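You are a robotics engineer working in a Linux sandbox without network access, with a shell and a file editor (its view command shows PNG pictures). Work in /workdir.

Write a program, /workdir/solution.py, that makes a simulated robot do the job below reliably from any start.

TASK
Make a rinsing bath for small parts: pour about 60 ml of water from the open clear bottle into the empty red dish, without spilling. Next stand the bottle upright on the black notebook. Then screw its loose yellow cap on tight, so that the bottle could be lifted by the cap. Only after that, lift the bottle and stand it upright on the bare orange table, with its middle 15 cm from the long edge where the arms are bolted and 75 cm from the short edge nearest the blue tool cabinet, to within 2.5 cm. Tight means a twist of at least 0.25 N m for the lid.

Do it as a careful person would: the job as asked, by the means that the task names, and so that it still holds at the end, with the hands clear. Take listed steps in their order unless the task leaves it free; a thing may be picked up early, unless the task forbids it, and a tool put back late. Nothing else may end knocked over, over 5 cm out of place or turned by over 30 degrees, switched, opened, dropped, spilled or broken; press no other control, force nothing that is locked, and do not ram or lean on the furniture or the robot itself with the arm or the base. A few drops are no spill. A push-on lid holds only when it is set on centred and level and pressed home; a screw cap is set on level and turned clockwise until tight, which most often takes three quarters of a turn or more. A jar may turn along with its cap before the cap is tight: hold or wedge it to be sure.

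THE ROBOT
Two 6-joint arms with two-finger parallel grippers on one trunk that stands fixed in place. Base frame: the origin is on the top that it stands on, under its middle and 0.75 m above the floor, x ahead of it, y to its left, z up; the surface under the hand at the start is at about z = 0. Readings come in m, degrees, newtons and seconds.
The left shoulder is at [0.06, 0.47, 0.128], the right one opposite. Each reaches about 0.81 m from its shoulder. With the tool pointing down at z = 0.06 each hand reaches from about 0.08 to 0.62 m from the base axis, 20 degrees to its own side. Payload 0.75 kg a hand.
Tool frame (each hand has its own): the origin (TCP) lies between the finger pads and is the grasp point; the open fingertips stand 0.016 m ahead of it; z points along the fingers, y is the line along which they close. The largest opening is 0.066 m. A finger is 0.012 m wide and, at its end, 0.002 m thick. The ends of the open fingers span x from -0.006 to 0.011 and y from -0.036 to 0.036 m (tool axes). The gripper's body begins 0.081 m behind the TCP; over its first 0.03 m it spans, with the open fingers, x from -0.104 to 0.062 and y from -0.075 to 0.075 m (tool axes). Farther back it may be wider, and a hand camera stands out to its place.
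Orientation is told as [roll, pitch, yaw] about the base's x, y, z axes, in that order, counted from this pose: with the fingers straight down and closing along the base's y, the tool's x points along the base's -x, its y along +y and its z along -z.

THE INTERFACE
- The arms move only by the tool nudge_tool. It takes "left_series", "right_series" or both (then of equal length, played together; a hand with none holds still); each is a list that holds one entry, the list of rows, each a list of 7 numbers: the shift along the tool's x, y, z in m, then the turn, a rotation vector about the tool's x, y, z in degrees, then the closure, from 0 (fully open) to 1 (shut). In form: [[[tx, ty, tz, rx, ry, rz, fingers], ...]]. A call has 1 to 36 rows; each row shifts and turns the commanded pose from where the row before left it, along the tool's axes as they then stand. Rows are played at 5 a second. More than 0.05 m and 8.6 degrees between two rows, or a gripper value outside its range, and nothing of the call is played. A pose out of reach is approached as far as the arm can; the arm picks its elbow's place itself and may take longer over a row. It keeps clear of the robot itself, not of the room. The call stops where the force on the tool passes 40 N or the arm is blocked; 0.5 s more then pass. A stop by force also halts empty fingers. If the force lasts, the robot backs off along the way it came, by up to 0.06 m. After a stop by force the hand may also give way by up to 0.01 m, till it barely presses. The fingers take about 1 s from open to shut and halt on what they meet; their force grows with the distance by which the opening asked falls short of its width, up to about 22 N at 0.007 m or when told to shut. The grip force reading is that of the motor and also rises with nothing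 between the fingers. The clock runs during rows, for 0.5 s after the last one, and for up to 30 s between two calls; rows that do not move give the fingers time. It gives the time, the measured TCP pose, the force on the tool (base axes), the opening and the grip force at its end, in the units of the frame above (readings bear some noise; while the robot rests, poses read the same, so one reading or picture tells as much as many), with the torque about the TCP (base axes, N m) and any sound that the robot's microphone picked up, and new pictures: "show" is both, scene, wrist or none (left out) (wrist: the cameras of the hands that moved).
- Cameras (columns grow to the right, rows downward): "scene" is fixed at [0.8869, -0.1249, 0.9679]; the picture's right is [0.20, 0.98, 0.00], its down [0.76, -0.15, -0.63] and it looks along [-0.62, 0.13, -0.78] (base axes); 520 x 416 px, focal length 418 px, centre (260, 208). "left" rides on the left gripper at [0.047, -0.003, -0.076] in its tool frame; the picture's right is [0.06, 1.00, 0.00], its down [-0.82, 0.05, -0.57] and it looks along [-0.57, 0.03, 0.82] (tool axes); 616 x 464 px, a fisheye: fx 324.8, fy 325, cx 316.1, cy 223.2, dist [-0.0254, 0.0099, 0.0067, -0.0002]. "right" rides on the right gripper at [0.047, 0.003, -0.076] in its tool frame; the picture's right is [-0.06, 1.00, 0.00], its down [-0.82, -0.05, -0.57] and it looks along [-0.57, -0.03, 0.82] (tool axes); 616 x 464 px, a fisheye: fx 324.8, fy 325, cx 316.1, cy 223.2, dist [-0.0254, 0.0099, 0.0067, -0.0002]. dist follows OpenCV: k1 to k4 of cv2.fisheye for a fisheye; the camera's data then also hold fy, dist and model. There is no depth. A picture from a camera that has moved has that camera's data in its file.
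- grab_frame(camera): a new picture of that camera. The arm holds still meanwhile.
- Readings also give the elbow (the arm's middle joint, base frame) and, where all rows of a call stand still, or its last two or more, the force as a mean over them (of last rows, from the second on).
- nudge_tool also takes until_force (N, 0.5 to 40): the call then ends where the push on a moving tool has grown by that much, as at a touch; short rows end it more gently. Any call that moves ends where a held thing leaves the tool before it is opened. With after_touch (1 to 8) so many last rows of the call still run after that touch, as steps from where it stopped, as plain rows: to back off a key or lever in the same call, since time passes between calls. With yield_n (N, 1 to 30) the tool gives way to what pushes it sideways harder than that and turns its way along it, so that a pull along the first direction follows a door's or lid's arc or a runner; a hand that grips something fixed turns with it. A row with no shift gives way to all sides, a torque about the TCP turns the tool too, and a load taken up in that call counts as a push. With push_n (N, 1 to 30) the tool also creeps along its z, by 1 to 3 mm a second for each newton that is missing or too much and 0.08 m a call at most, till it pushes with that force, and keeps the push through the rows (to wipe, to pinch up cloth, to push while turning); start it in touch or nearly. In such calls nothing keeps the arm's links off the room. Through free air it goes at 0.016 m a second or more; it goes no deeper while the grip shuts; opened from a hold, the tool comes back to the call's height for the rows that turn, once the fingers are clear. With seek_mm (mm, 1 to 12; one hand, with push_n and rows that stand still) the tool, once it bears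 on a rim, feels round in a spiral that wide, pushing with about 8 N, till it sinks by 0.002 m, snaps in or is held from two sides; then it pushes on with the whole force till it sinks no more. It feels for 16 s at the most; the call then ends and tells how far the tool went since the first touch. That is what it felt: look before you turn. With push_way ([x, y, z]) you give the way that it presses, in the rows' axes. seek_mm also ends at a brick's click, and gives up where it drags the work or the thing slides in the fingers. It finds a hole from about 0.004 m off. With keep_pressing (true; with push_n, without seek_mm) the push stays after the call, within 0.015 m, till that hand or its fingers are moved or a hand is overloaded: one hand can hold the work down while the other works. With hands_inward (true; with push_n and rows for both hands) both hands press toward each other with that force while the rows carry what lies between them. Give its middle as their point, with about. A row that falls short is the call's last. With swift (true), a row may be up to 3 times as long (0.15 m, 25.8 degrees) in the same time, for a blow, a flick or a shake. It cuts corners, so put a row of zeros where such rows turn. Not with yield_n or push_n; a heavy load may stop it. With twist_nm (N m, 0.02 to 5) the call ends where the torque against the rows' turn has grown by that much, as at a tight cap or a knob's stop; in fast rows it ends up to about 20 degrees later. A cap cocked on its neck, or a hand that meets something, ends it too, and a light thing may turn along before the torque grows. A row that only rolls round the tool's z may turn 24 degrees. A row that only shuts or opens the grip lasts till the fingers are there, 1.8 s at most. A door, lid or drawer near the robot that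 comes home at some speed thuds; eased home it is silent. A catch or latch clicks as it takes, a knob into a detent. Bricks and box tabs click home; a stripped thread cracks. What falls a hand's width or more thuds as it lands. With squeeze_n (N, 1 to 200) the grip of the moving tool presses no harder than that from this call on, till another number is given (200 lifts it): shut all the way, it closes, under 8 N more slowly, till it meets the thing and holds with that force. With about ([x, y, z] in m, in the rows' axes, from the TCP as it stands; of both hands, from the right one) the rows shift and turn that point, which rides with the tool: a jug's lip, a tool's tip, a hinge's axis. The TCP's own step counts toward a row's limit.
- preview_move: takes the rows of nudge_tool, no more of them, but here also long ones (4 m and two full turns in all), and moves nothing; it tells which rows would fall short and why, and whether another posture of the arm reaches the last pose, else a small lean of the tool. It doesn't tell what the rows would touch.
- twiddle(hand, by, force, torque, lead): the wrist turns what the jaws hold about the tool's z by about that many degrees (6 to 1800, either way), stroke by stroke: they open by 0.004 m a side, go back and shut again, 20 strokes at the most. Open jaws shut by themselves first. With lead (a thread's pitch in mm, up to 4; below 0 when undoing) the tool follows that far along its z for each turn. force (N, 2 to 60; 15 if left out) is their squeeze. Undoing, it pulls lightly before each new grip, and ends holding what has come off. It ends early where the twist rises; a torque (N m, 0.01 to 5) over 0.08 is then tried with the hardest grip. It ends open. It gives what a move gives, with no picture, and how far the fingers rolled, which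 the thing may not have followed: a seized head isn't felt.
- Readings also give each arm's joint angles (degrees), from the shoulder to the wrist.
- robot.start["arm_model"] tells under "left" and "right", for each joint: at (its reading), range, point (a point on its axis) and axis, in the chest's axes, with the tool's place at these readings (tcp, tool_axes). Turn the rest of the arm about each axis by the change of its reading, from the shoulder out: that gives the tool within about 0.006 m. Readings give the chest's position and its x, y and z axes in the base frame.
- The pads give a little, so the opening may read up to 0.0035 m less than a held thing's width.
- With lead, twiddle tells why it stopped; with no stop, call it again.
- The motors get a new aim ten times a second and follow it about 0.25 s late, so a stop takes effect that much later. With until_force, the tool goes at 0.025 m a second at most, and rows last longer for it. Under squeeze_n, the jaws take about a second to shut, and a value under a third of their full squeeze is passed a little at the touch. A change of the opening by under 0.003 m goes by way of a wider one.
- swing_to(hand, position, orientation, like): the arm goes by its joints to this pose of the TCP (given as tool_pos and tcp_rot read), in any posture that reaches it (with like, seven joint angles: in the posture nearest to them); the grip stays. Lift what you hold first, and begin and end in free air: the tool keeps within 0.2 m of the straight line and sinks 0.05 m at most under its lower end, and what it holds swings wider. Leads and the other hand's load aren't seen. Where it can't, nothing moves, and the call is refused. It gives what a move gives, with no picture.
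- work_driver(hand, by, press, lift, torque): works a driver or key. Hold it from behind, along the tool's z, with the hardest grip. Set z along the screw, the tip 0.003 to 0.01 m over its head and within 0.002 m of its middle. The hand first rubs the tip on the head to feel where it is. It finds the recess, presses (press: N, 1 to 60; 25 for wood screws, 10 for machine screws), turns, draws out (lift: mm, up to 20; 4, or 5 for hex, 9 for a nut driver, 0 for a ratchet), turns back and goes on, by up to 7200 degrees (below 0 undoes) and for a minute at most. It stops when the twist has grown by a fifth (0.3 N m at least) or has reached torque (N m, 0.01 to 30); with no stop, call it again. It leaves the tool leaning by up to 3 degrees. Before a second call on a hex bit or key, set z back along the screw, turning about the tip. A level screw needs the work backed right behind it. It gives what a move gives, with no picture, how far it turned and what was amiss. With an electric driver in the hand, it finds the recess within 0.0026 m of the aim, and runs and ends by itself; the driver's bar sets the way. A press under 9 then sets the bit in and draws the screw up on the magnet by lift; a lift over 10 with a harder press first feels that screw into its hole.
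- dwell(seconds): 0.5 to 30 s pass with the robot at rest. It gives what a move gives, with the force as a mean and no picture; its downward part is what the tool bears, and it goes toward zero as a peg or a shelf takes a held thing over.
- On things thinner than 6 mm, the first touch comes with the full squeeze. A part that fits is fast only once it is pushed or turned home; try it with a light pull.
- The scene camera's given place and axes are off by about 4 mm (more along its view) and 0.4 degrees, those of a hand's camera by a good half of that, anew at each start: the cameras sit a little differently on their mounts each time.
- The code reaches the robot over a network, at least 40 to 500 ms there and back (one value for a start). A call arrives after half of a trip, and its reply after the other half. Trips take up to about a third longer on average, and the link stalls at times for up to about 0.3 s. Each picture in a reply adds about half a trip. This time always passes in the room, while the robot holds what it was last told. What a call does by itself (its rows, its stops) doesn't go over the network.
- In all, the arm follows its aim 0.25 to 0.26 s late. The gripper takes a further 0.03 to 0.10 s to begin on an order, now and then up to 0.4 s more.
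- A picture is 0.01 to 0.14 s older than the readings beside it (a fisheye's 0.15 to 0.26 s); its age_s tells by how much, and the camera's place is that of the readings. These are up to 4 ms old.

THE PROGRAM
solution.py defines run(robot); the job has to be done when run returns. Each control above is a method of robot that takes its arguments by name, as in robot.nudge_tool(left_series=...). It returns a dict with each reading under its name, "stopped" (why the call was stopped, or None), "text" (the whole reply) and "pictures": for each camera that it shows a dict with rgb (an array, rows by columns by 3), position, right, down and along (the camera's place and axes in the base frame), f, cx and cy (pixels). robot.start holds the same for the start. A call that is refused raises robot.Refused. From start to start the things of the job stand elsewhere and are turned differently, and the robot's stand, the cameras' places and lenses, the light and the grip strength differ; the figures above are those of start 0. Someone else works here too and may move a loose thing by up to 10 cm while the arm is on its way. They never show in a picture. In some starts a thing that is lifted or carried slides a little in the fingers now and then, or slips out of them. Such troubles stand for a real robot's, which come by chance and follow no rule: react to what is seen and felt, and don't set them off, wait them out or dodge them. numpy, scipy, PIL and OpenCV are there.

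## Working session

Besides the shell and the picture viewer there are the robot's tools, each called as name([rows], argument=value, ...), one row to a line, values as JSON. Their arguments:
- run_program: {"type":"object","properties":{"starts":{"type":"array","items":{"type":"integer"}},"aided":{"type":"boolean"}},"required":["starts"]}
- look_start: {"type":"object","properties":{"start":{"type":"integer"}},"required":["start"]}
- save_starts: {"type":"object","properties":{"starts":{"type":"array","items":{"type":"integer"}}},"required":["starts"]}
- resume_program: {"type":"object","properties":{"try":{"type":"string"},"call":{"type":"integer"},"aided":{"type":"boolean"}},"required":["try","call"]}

Start 0 reads:
t: 0.0
left_tool_pos: [0.3005, 0.47, 0.3264]
left_tcp_rot: [0.1, 0.3, -0.1]
left_ft_force: [-0.2, -0.1, -0.5]
left_ft_torque: [-0.02, 0.07, 0.0]
left_width: 0.0658
left_grip_force: 0.0
left_joint angles: [0.1, -19.3, 0.0, 90.8, -0.2, 108.9, -0.1]
left_elbow: [0.0163, 0.4675, 0.4297]
right_tool_pos: [0.2731, -0.4249, 0.3216]
right_tcp_rot: [-0.2, 0.2, 0.0]
right_ft_force: [0.5, 0.0, -0.2]
right_ft_torque: [0.01, -0.02, 0.03]
right_width: 0.0659
right_grip_force: 0.1
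right_joint angles: [12.1, -23.7, 0.0, 95.3, -0.1, 108.7, 12.0]
right_elbow: [-0.0045, -0.4842, 0.4269]
chest position: [0.0, 0.0001, 0.128]
chest axes: [[1.0, 0.0, 0.0], [0.0, 1.0, 0.0], [0.0, 0.0, 1.0]]
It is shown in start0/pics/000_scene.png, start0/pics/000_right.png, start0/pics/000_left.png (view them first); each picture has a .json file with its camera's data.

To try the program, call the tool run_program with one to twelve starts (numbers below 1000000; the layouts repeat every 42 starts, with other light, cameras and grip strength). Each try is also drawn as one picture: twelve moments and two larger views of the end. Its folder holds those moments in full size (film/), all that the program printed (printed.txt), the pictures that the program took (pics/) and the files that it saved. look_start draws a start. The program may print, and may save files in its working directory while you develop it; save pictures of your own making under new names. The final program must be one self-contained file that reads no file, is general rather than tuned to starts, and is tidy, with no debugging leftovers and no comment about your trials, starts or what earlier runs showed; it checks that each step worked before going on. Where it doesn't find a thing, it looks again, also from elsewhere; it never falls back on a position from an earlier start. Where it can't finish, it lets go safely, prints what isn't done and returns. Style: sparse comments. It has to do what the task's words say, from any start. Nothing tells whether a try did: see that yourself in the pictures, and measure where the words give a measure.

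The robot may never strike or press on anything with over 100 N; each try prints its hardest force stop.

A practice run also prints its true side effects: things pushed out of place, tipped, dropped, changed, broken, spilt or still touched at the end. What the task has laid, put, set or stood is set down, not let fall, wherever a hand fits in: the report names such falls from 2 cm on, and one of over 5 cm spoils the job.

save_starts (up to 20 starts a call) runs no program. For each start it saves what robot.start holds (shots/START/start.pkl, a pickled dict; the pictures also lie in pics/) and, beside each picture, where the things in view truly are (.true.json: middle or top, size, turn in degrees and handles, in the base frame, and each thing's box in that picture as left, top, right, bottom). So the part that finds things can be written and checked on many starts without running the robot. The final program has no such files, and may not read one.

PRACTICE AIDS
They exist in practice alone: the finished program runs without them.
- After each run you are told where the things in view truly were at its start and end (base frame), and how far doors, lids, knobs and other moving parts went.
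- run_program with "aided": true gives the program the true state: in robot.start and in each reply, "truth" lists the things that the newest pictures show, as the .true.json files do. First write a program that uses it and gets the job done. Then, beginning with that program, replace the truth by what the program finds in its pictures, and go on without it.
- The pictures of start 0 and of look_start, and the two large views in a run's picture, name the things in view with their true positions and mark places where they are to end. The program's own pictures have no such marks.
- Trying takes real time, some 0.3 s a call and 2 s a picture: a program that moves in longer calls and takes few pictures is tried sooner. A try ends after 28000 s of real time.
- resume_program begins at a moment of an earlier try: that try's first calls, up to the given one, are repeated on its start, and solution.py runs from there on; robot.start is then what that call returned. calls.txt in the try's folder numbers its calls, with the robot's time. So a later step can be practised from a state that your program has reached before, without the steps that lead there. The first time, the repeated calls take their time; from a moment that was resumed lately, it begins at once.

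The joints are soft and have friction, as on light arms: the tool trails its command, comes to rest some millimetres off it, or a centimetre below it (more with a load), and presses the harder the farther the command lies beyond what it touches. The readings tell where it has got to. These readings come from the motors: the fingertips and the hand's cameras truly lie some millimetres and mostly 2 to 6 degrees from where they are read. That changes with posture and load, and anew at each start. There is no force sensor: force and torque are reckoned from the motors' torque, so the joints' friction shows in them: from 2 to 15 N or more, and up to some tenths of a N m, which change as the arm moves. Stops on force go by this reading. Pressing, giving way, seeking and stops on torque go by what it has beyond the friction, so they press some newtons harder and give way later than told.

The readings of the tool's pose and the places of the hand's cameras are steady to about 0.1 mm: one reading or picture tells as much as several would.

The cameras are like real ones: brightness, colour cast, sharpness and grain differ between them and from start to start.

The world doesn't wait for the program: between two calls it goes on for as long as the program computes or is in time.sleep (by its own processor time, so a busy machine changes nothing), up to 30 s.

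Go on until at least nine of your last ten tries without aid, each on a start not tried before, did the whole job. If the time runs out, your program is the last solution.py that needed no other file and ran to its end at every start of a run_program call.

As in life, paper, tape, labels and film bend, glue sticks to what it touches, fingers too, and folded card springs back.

```bash
cd /workdir; ls -laR . | head -60; cat start0/pics/*.json; nproc; python3 -c "import cv2, scipy, numpy; print(cv2.__version__, scipy.__version__, numpy.__version__)"
```

```text
.:
total 16
drwxr-xr-x  4 agent agent 4096 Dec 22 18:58 .
drwxr-xr-x 22 root  root  4096 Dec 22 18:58 ..
drwxr-xr-x  2 agent agent 4096 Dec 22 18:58 pics
drwxr-xr-x  3 agent agent 4096 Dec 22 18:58 start0

./pics:
total 8
drwxr-xr-x 2 agent agent 4096 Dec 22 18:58 .
drwxr-xr-x 4 agent agent 4096 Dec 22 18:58 ..

./start0:
total 12
drwxr-xr-x 3 agent agent 4096 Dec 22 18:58 .
drwxr-xr-x 4 agent agent 4096 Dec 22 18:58 ..
drwxr-xr-x 2 agent agent 4096 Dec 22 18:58 pics

./start0/pics:
total 1152
drwxr-xr-x 2 agent agent   4096 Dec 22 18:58 .
drwxr-xr-x 3 agent agent   4096 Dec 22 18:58 ..
-rw-r--r-- 1 agent agent    274 Jan  1  1970 000_left.json
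-rw-r--r-- 1 agent agent 367816 Jan  1  1970 000_left.png
-rw-r--r-- 1 agent agent    278 Jan  1  1970 000_right.json
-rw-r--r-- 1 agent agent 426780 Jan  1  1970 000_right.png
-rw-r--r-- 1 agent agent    195 Jan  1  1970 000_scene.json
-rw-r--r-- 1 agent agent 358926 Jan  1  1970 000_scene.png
{"position": [0.2546, 0.467, 0.4021], "right": [-0.0579, 0.9983, 0.0031], "down": [0.8196, 0.0457, 0.5711], "along": [0.5699, 0.0357, -0.8209], "f": 324.8, "cx": 316.1, "cy": 223.2, "fy": 325.0, "dist": [-0.0254, 0.0099, 0.0067, -0.0002], "model": "fisheye", "age_s": 0.195}{"position": [0.2261, -0.4213, 0.3983], "right": [0.0597, 0.9982, -0.0032], "down": [0.8188, -0.0471, 0.5722], "along": [0.5711, -0.0367, -0.8201], "f": 324.8, "cx": 316.1, "cy": 223.2, "fy": 325.0, "dist": [-0.0254, 0.0099, 0.0067, -0.0002], "model": "fisheye", "age_s": 0.179}{"position": [0.8869, -0.1249, 0.9679], "right": [0.1988, 0.98, 0.0], "down": [0.761, -0.1544, -0.6301], "along": [-0.6175, 0.1252, -0.7765], "f": 418.3, "cx": 260.0, "cy": 208.0, "age_s": 0.111}2
4.12.0 1.16.1 2.3.5
```

View /workdir/start0/pics/000_scene.png

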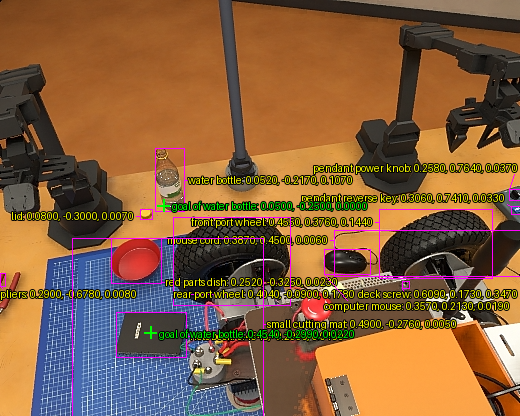

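View /workdir/start0/pics/000_right.png

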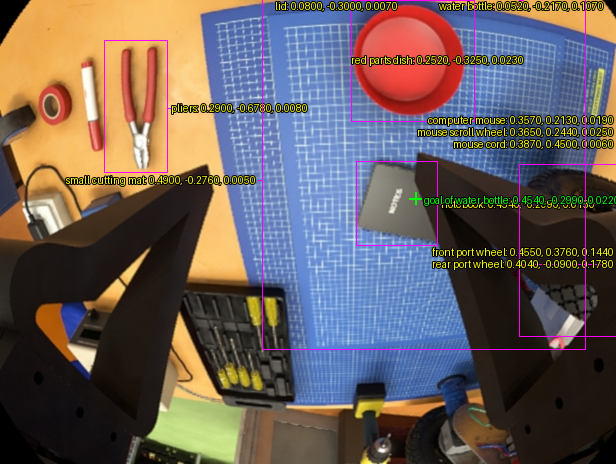

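View /workdir/start0/pics/000_left.png

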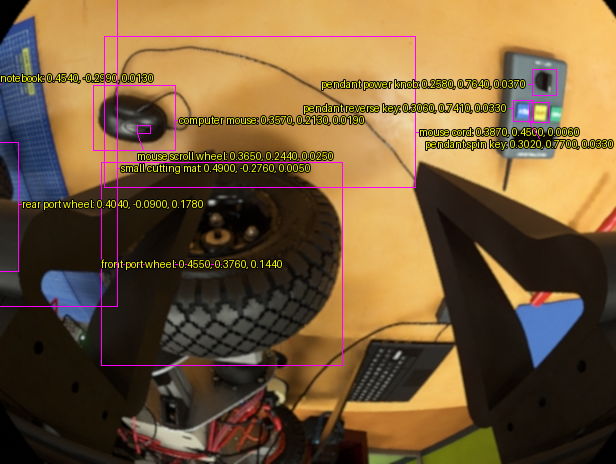

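save_starts(starts=[0,1,2,3,4,5,6,7,8,9,10,11,12,13,14,15,16,17,18,19])

```text
shots/0: start.pkl, pics/000_scene.true.json, pics/000_right.true.json, pics/000_left.true.json
shots/1: start.pkl, pics/000_scene.true.json, pics/000_right.true.json, pics/000_left.true.json
shots/2: start.pkl, pics/000_scene.true.json, pics/000_right.true.json, pics/000_left.true.json
shots/3: start.pkl, pics/000_scene.true.json, pics/000_right.true.json, pics/000_left.true.json
shots/4: start.pkl, pics/000_scene.true.json, pics/000_right.true.json, pics/000_left.true.json
shots/5: start.pkl, pics/000_scene.true.json, pics/000_right.true.json, pics/000_left.true.json
shots/6: start.pkl, pics/000_scene.true.json, pics/000_right.true.json, pics/000_left.true.json
shots/7: start.pkl, pics/000_scene.true.json, pics/000_right.true.json, pics/000_left.true.json
shots/8: start.pkl, pics/000_scene.true.json, pics/000_right.true.json, pics/000_left.true.json
shots/9: start.pkl, pics/000_scene.true.json, pics/000_right.true.json, pics/000_left.true.json
shots/10: start.pkl, pics/000_scene.true.json, pics/000_right.true.json, pics/000_left.true.json
shots/11: start.pkl, pics/000_scene.true.json, pics/000_right.true.json, pics/000_left.true.json
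shots/12: start.pkl, pics/000_scene.true.json, pics/000_right.true.json, pics/000_left.true.json
shots/13: start.pkl, pics/000_scene.true.json, pics/000_right.true.json, pics/000_left.true.json
shots/14: start.pkl, pics/000_scene.true.json, pics/000_right.true.json, pics/000_left.true.json
shots/15: start.pkl, pics/000_scene.true.json, pics/000_right.true.json, pics/000_left.true.json
shots/16: start.pkl, pics/000_scene.true.json, pics/000_right.true.json, pics/000_left.true.json
shots/17: start.pkl, pics/000_scene.true.json, pics/000_right.true.json, pics/000_left.true.json
shots/18: start.pkl, pics/000_scene.true.json, pics/000_right.true.json, pics/000_left.true.json
shots/19: start.pkl, pics/000_scene.true.json, pics/000_right.true.json, pics/000_left.true.json
```

look_start(start=1)

```text
t: 0.0
left_tool_pos: [0.3001, 0.4696, 0.3259]
left_tcp_rot: [0.1, 0.4, 0.0]
left_ft_force: [-0.4, 0.2, -0.6]
left_ft_torque: [0.01, 0.01, 0.03]
left_width: 0.0659
left_grip_force: 0.1
left_joint angles: [0.1, -19.3, 0.0, 90.9, -0.1, 108.9, 0.0]
left_elbow: [0.0175, 0.471, 0.4336]
right_tool_pos: [0.3667, -0.4474, 0.3205]
right_tcp_rot: [0.0, 0.5, 0.0]
right_ft_force: [0.3, 0.2, 0.6]
right_ft_torque: [0.05, 0.04, 0.0]
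right_width: 0.0663
right_grip_force: 0.1
right_joint angles: [4.2, -7.0, 0.0, 80.1, 0.1, 107.5, 4.1]
right_elbow: [0.0832, -0.4672, 0.4309]
chest position: [0.0, 0.0002, 0.1279]
chest axes: [[1.0, -0.0002, 0.0], [0.0002, 1.0, 0.0], [0.0, 0.0, 1.0]]
pictures: runs/002_start1/pics/000_scene.png, runs/002_start1/pics/000_right.png, runs/002_start1/pics/000_left.png
```

save_starts(starts=[20,21,22,23,24,25,26,27,28,29,30,31,32,33,34,35,36,37,38,39])

```text
shots/20: start.pkl, pics/000_scene.true.json, pics/000_right.true.json, pics/000_left.true.json
shots/21: start.pkl, pics/000_scene.true.json, pics/000_right.true.json, pics/000_left.true.json
shots/22: start.pkl, pics/000_scene.true.json, pics/000_right.true.json, pics/000_left.true.json
shots/23: start.pkl, pics/000_scene.true.json, pics/000_right.true.json, pics/000_left.true.json
shots/24: start.pkl, pics/000_scene.true.json, pics/000_right.true.json, pics/000_left.true.json
shots/25: start.pkl, pics/000_scene.true.json, pics/000_right.true.json, pics/000_left.true.json
shots/26: start.pkl, pics/000_scene.true.json, pics/000_right.true.json, pics/000_left.true.json
shots/27: start.pkl, pics/000_scene.true.json, pics/000_right.true.json, pics/000_left.true.json
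shots/28: start.pkl, pics/000_scene.true.json, pics/000_right.true.json, pics/000_left.true.json
shots/29: start.pkl, pics/000_scene.true.json, pics/000_right.true.json, pics/000_left.true.json
shots/30: start.pkl, pics/000_scene.true.json, pics/000_right.true.json, pics/000_left.true.json
shots/31: start.pkl, pics/000_scene.true.json, pics/000_right.true.json, pics/000_left.true.json
shots/32: start.pkl, pics/000_scene.true.json, pics/000_right.true.json, pics/000_left.true.json
shots/33: start.pkl, pics/000_scene.true.json, pics/000_right.true.json, pics/000_left.true.json
shots/34: start.pkl, pics/000_scene.true.json, pics/000_right.true.json, pics/000_left.true.json
shots/35: start.pkl, pics/000_scene.true.json, pics/000_right.true.json, pics/000_left.true.json
shots/36: start.pkl, pics/000_scene.true.json, pics/000_right.true.json, pics/000_left.true.json
shots/37: start.pkl, pics/000_scene.true.json, pics/000_right.true.json, pics/000_left.true.json
shots/38: start.pkl, pics/000_scene.true.json, pics/000_right.true.json, pics/000_left.true.json
shots/39: start.pkl, pics/000_scene.true.json, pics/000_right.true.json, pics/000_left.true.json
```

```bash
cd /workdir; ls shots/0 shots/0/pics runs/*; cat shots/0/pics/000_scene.true.json; echo; cat shots/0/pics/000_right.true.json; echo; python3 -c "
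import pickle
d=pickle.load(open('shots/0/start.pkl','rb'))
for k,v in d.items():
    if k=='pictures':
        for c,p in v.items(): print(c,{a:(b if a!='rgb' else b.shape) for a,b in p.items()})
    else: print(k,':',v)
"
```

```text
runs/002_start1:
pics

shots/0:
pics
start.pkl

shots/0/pics:
000_left.json
000_left.png
000_left.true.json
000_right.json
000_right.png
000_right.true.json
000_scene.json
000_scene.png
000_scene.true.json
{"time_s": 0.0, "things": [{"name": "water bottle", "centre": [0.052, -0.217, 0.107], "size": [0.064, 0.064, 0.213], "yaw": 144.0, "tilt": 0, "foot_top_z": [0.0, 0.213], "box": [155, 148, 184, 211]}, {"name": "red parts dish", "centre": [0.252, -0.325, 0.023], "size": [0.128, 0.125, 0.035], "yaw": -112.0, "tilt": 0, "foot_top_z": [0.006, 0.041], "box": [111, 238, 161, 283]}, {"name": "notebook", "centre": [0.454, -0.299, 0.013], "size": [0.105, 0.148, 0.013], "yaw": 166.0, "tilt": 0, "foot_top_z": [0.006, 0.019], "box": [116, 312, 186, 357]}, {"name": "table front strip", "top": [0.04, 0.15, 0.0], "size": [1.5, 0.24], "yaw": -90.0}, {"name": "front port wheel", "centre": [0.455, 0.376, 0.144], "handles": [[0.455, 0.376, 0.256]], "moves": "turns", "axis": [-1.0, 0.0, 0.0], "pivot": [0.455, 0.376, 0.144], "now": -0.0, "shut_open": [0.0, 360.0], "box": [379, 209, 492, 278]}, {"name": "mouse cord", "centre": [0.387, 0.45, 0.006], "corners": [[0.668, 0.75, 0.007], [0.668, 0.75, 0.007], [0.265, 0.23, 0.002], [0.331, 0.202, 0.032]], "top_z": 0.041, "box": [334, 230, 520, 276]}, {"name": "mouse scroll wheel", "centre": [0.365, 0.244, 0.025], "moves": "turns", "axis": [0.96, -0.27, 0.0], "pivot": [0.365, 0.244, 0.025], "now": 0.0, "shut_open": [0.0, 360.0]}, {"name": "rear port wheel", "centre": [0.404, -0.09, 0.178], "handles": [[0.404, -0.09,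 0.29]], "moves": "turns", "axis": [-1.0, 0.0, 0.0], "pivot": [0.404, -0.09, 0.178], "now": -0.0, "shut_open": [0.0, 360.0], "box": [173, 217, 290, 305]}, {"name": "lid", "centre": [0.08, -0.3, 0.007], "size": [0.032, 0.032, 0.013], "yaw": -90.0, "tilt": 0, "foot_top_z": [0.0, 0.013], "box": [140, 209, 152, 219]}, {"name": "pendant reverse key", "centre": [0.306, 0.741, 0.033], "moves": "slides", "axis": [0.0, 0.0, -1.0], "now": -0.0, "shut_open": [0.0, 0.002], "box": [511, 206, 520, 214]}, {"name": "pliers", "centre": [0.29, -0.678, 0.008], "size": [0.173, 0.04, 0.016], "yaw": -10.0, "tilt": 1, "foot_top_z": [-0.002, 0.017], "handles": [[0.251, -0.663, 0.007]], "box": [0, 273, 5, 286]}, {"name": "computer mouse", "centre": [0.357, 0.213, 0.019], "size": [0.112, 0.062, 0.038], "yaw": -106.0, "tilt": 0, "foot_top_z": [0.0, 0.038], "box": [324, 249, 370, 274]}, {"name": "small cutting mat", "centre": [0.49, -0.276, 0.005], "size": [0.4, 0.6, 0.003], "yaw": -89.0, "tilt": 0, "foot_top_z": [0.003, 0.006], "box": [72, 238, 263, 416]}, {"name": "pendant power knob", "centre": [0.258, 0.764, 0.037], "handles": [[0.258, 0.764, 0.043]], "moves": "turns", "axis": [0.0, 0.0, -1.0], "pivot": [0.258, 0.764, 0.03], "now": 0.0, "shut_open": [0.0, 90.0], "box": [509, 189, 520, 200]}, {"name": "pendant spin key", "centre": [0.302, 0.77, 0.033], "moves": "slides", "axis": [0.0, 0.0, -1.0], "now": -0.0, "shut_open": [0.0, 0.002]}, {"name": "deck screw", "centre": [0.609, 0.173, 0.347], "size": [0.009, 0.009, 0.022], "yaw": -90.0, "tilt": 0, "foot_top_z": [0.336, 0.358], "box": [402, 281, 409, 288]}]}
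{"time_s": 0.0, "things": [{"name": "water bottle", "centre": [0.052, -0.217, 0.107], "size": [0.064, 0.064, 0.213], "yaw": 144.0, "tilt": 0, "foot_top_z": [0.0, 0.213], "box": [439, -131, 607, -9]}, {"name": "red parts dish", "centre": [0.252, -0.325, 0.023], "size": [0.128, 0.125, 0.035], "yaw": -112.0, "tilt": 0, "foot_top_z": [0.006, 0.041], "box": [351, 0, 474, 121]}, {"name": "notebook", "centre": [0.454, -0.299, 0.013], "size": [0.105, 0.148, 0.013], "yaw": 166.0, "tilt": 0, "foot_top_z": [0.006, 0.019], "box": [356, 161, 437, 245]}, {"name": "table front strip", "top": [0.04, 0.15, 0.0], "size": [1.5, 0.24], "yaw": -90.0}, {"name": "front port wheel", "centre": [0.455, 0.376, 0.144], "handles": [[0.455, 0.376, 0.256]], "moves": "turns", "axis": [-1.0, 0.0, 0.0], "pivot": [0.455, 0.376, 0.144], "now": -0.0, "shut_open": [0.0, 360.0], "box": [664, 192, 684, 228]}, {"name": "mouse cord", "centre": [0.387, 0.45, 0.006], "corners": [[0.668, 0.75, 0.007], [0.668, 0.75, 0.007], [0.265, 0.23, 0.002], [0.331, 0.202, 0.032]], "top_z": 0.041, "box": [650, 110, 682, 174]}, {"name": "mouse scroll wheel", "centre": [0.365, 0.244, 0.025], "moves": "turns", "axis": [0.96, -0.27, 0.0], "pivot": [0.365, 0.244, 0.025], "now": 0.0, "shut_open": [0.0, 360.0], "box": [663, 170, 667, 174]}, {"name": "rear port wheel", "centre": [0.404, -0.09, 0.178], "handles": [[0.404, -0.09, 0.29]], "moves": "turns", "axis": [-1.0, 0.0, 0.0], "pivot": [0.404, -0.09, 0.178], "now": -0.0, "shut_open": [0.0, 360.0], "box": [519, 164, 682, 336]}, {"name": "lid", "centre": [0.08, -0.3, 0.007], "size": [0.032, 0.032, 0.013], "yaw": -90.0, "tilt": 0, "foot_top_z": [0.0, 0.013], "box": [404, -87, 442, -55]}, {"name": "pendant reverse key", "centre": [0.306, 0.741, 0.033], "moves": "slides", "axis": [0.0, 0.0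, -1.0], "now": -0.0, "shut_open": [0.0, 0.002]}, {"name": "pliers", "centre": [0.29, -0.678, 0.008], "size": [0.173, 0.04, 0.016], "yaw": -10.0, "tilt": 1, "foot_top_z": [-0.002, 0.017], "handles": [[0.251, -0.663, 0.007]], "box": [104, 40, 167, 172]}, {"name": "computer mouse", "centre": [0.357, 0.213, 0.019], "size": [0.112, 0.062, 0.038], "yaw": -106.0, "tilt": 0, "foot_top_z": [0.0, 0.038], "box": [630, 137, 668, 183]}, {"name": "small cutting mat", "centre": [0.49, -0.276, 0.005], "size": [0.4, 0.6, 0.003], "yaw": -89.0, "tilt": 0, "foot_top_z": [0.003, 0.006], "box": [262, -7, 585, 349]}, {"name": "pendant power knob", "centre": [0.258, 0.764, 0.037], "handles": [[0.258, 0.764, 0.043]], "moves": "turns", "axis": [0.0, 0.0, -1.0], "pivot": [0.258, 0.764, 0.03], "now": 0.0, "shut_open": [0.0, 90.0]}, {"name": "pendant spin key", "centre": [0.302, 0.77, 0.033], "moves": "slides", "axis": [0.0, 0.0, -1.0], "now": -0.0, "shut_open": [0.0, 0.002]}, {"name": "deck screw", "centre": [0.609, 0.173, 0.347], "size": [0.009, 0.009, 0.022], "yaw": -90.0, "tilt": 0, "foot_top_z": [0.336, 0.358]}]}
stopped : None
text : t: 0.0
left_tool_pos: [0.3005, 0.47, 0.3264]
left_tcp_rot: [0.1, 0.3, -0.1]
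left_ft_force: [-0.2, -0.1, -0.5]
left_ft_torque: [-0.02, 0.07, 0.0]
left_width: 0.0658
left_grip_force: 0.0
left_joint angles: [0.1, -19.3, 0.0, 90.8, -0.2, 108.9, -0.1]
left_elbow: [0.0163, 0.4675, 0.4297]
right_tool_pos: [0.2731, -0.4249, 0.3216]
right_tcp_rot: [-0.2, 0.2, 0.0]
right_ft_force: [0.5, 0.0, -0.2]
right_ft_torque: [0.01, -0.02, 0.03]
right_width: 0.0659
right_grip_force: 0.1
right_joint angles: [12.1, -23.7, 0.0, 95.3, -0.1, 108.7, 12.0]
right_elbow: [-0.0045, -0.4842, 0.4269]
chest position: [0.0, 0.0001, 0.128]
chest axes: [[1.0, 0.0, 0.0], [0.0, 1.0, 0.0], [0.0, 0.0, 1.0]]
t : 0.0
left_tool_pos : [0.3005, 0.47, 0.3264]
left_tcp_rot : [0.1, 0.3, -0.1]
left_ft_force : [-0.2, -0.1, -0.5]
left_ft_torque : [-0.02, 0.07, 0.0]
left_width : 0.0658
left_grip_force : 0.0
left_joint angles : [0.1, -19.3, 0.0, 90.8, -0.2, 108.9, -0.1]
left_elbow : [0.0163, 0.4675, 0.4297]
right_tool_pos : [0.2731, -0.4249, 0.3216]
right_tcp_rot : [-0.2, 0.2, 0.0]
right_ft_force : [0.5, 0.0, -0.2]
right_ft_torque : [0.01, -0.02, 0.03]
right_width : 0.0659
right_grip_force : 0.1
right_joint angles : [12.1, -23.7, 0.0, 95.3, -0.1, 108.7, 12.0]
right_elbow : [-0.0045, -0.4842, 0.4269]
chest position : [0.0, 0.0001, 0.128]
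chest axes : [[1.0, 0.0, 0.0], [0.0, 1.0, 0.0], [0.0, 0.0, 1.0]]
scene {'position': array([ 0.8869, -0.1249,  0.9679]), 'right': array([0.1988, 0.98  , 0.    ]), 'down': array([ 0.761 , -0.1544, -0.6301]), 'along': array([-0.6175,  0.1252, -0.7765]), 'f': 418.3, 'cx': 260.0, 'cy': 208.0, 'age_s': 0.111, 'rgb': (416, 520, 3)}
right {'position': array([ 0.2261, -0.4213,  0.3983]), 'right': array([ 0.0597,  0.9982, -0.0032]), 'down': array([ 0.8188, -0.0471,  0.5722]), 'along': array([ 0.5711, -0.0367, -0.8201]), 'f': 324.8, 'cx': 316.1, 'cy': 223.2, 'fy': 325.0, 'dist': array([-0.0254,  0.0099,  0.0067, -0.0002]), 'model': 'fisheye', 'age_s': 0.179, 'rgb': (464, 616, 3)}
left {'position': array([0.2546, 0.467 , 0.4021]), 'right': array([-0.0579,  0.9983,  0.0031]), 'down': array([0.8196, 0.0457, 0.5711]), 'along': array([ 0.5699,  0.0357, -0.8209]), 'f': 324.8, 'cx': 316.1, 'cy': 223.2, 'fy': 325.0, 'dist': array([-0.0254,  0.0099,  0.0067, -0.0002]), 'model': 'fisheye', 'age_s': 0.195, 'rgb': (464, 616, 3)}
arm_model : {'left': {'at': [0.12, -19.28, 0.0, 90.79, -0.15, 108.86, -0.1], 'range': [[-175.0, 175.0], [-104.0, 70.0], [0.0, 0.0], [2.0, 178.0], [-175.0, 175.0], [-105.0, 126.0], [-175.0, 175.0]], 'point': [[0.06, 0.47, -0.048], [0.06, 0.47, 0.0], [0.06, 0.47, 0.0], [0.0172, 0.4701, 0.3029], [0.2068, 0.4697, 0.3663], [0.3017, 0.4695, 0.398], [0.301, 0.4697, 0.2933]], 'axis': [[0.0, 0.0, -1.0], [0.0021, 1.0, 0.0], [0.0, 0.0, 0.0], [0.0021, 1.0, 0.0], [-0.9484, 0.002, -0.3171], [0.0013, 1.0, 0.0025], [0.0064, -0.0025, 1.0]], 'slides': [False, False, False, False, False, False, False], 'tcp': [0.3005, 0.47, 0.1983], 'tool_axes': [[-1.0, 0.0022, 0.0056], [0.0022, 1.0, 0.0025], [-0.0056, 0.0025, -1.0]]}, 'right': {'at': [12.12, -23.66, 0.0, 95.27, -0.15, 108.7, 12.05], 'range':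 [[-175.0, 175.0], [-104.0, 70.0], [0.0, 0.0], [2.0, 178.0], [-175.0, 175.0], [-105.0, 126.0], [-175.0, 175.0]], 'point': [[0.06, -0.47, -0.048], [0.06, -0.47, 0.0], [0.06, -0.47, 0.0], [-0.0044, -0.4838, 0.2987], [0.1811, -0.444, 0.3618], [0.2739, -0.4241, 0.3934], [0.2734, -0.4244, 0.2887]], 'axis': [[0.0, 0.0, 1.0], [-0.21, 0.9777, 0.0], [0.0, 0.0, 0.0], [-0.21, 0.9777, 0.0], [0.9277, 0.1992, 0.3156], [-0.2092, 0.9779, -0.0025], [-0.0047, -0.0035, -1.0]], 'slides': [False, False, False, False, False, False, False], 'tcp': [0.2731, -0.4248, 0.1937], 'tool_axes': [[-1.0, 0.0004, 0.0039], [0.0004, 1.0, -0.0035], [-0.0039, -0.0035, -1.0]]}}
```

View /workdir/runs/002_start1/pics/000_scene.png

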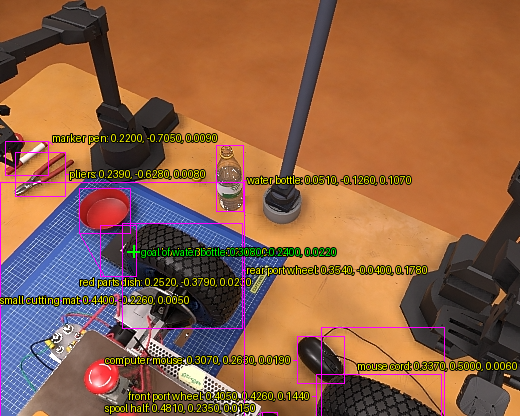

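save_starts(starts=[40,41,42,43,44,45])

```text
shots/40: start.pkl, pics/000_scene.true.json, pics/000_right.true.json, pics/000_left.true.json
shots/41: start.pkl, pics/000_scene.true.json, pics/000_right.true.json, pics/000_left.true.json
shots/42: start.pkl, pics/000_scene.true.json, pics/000_right.true.json, pics/000_left.true.json
shots/43: start.pkl, pics/000_scene.true.json, pics/000_right.true.json, pics/000_left.true.json
shots/44: start.pkl, pics/000_scene.true.json, pics/000_right.true.json, pics/000_left.true.json
shots/45: start.pkl, pics/000_scene.true.json, pics/000_right.true.json, pics/000_left.true.json
```

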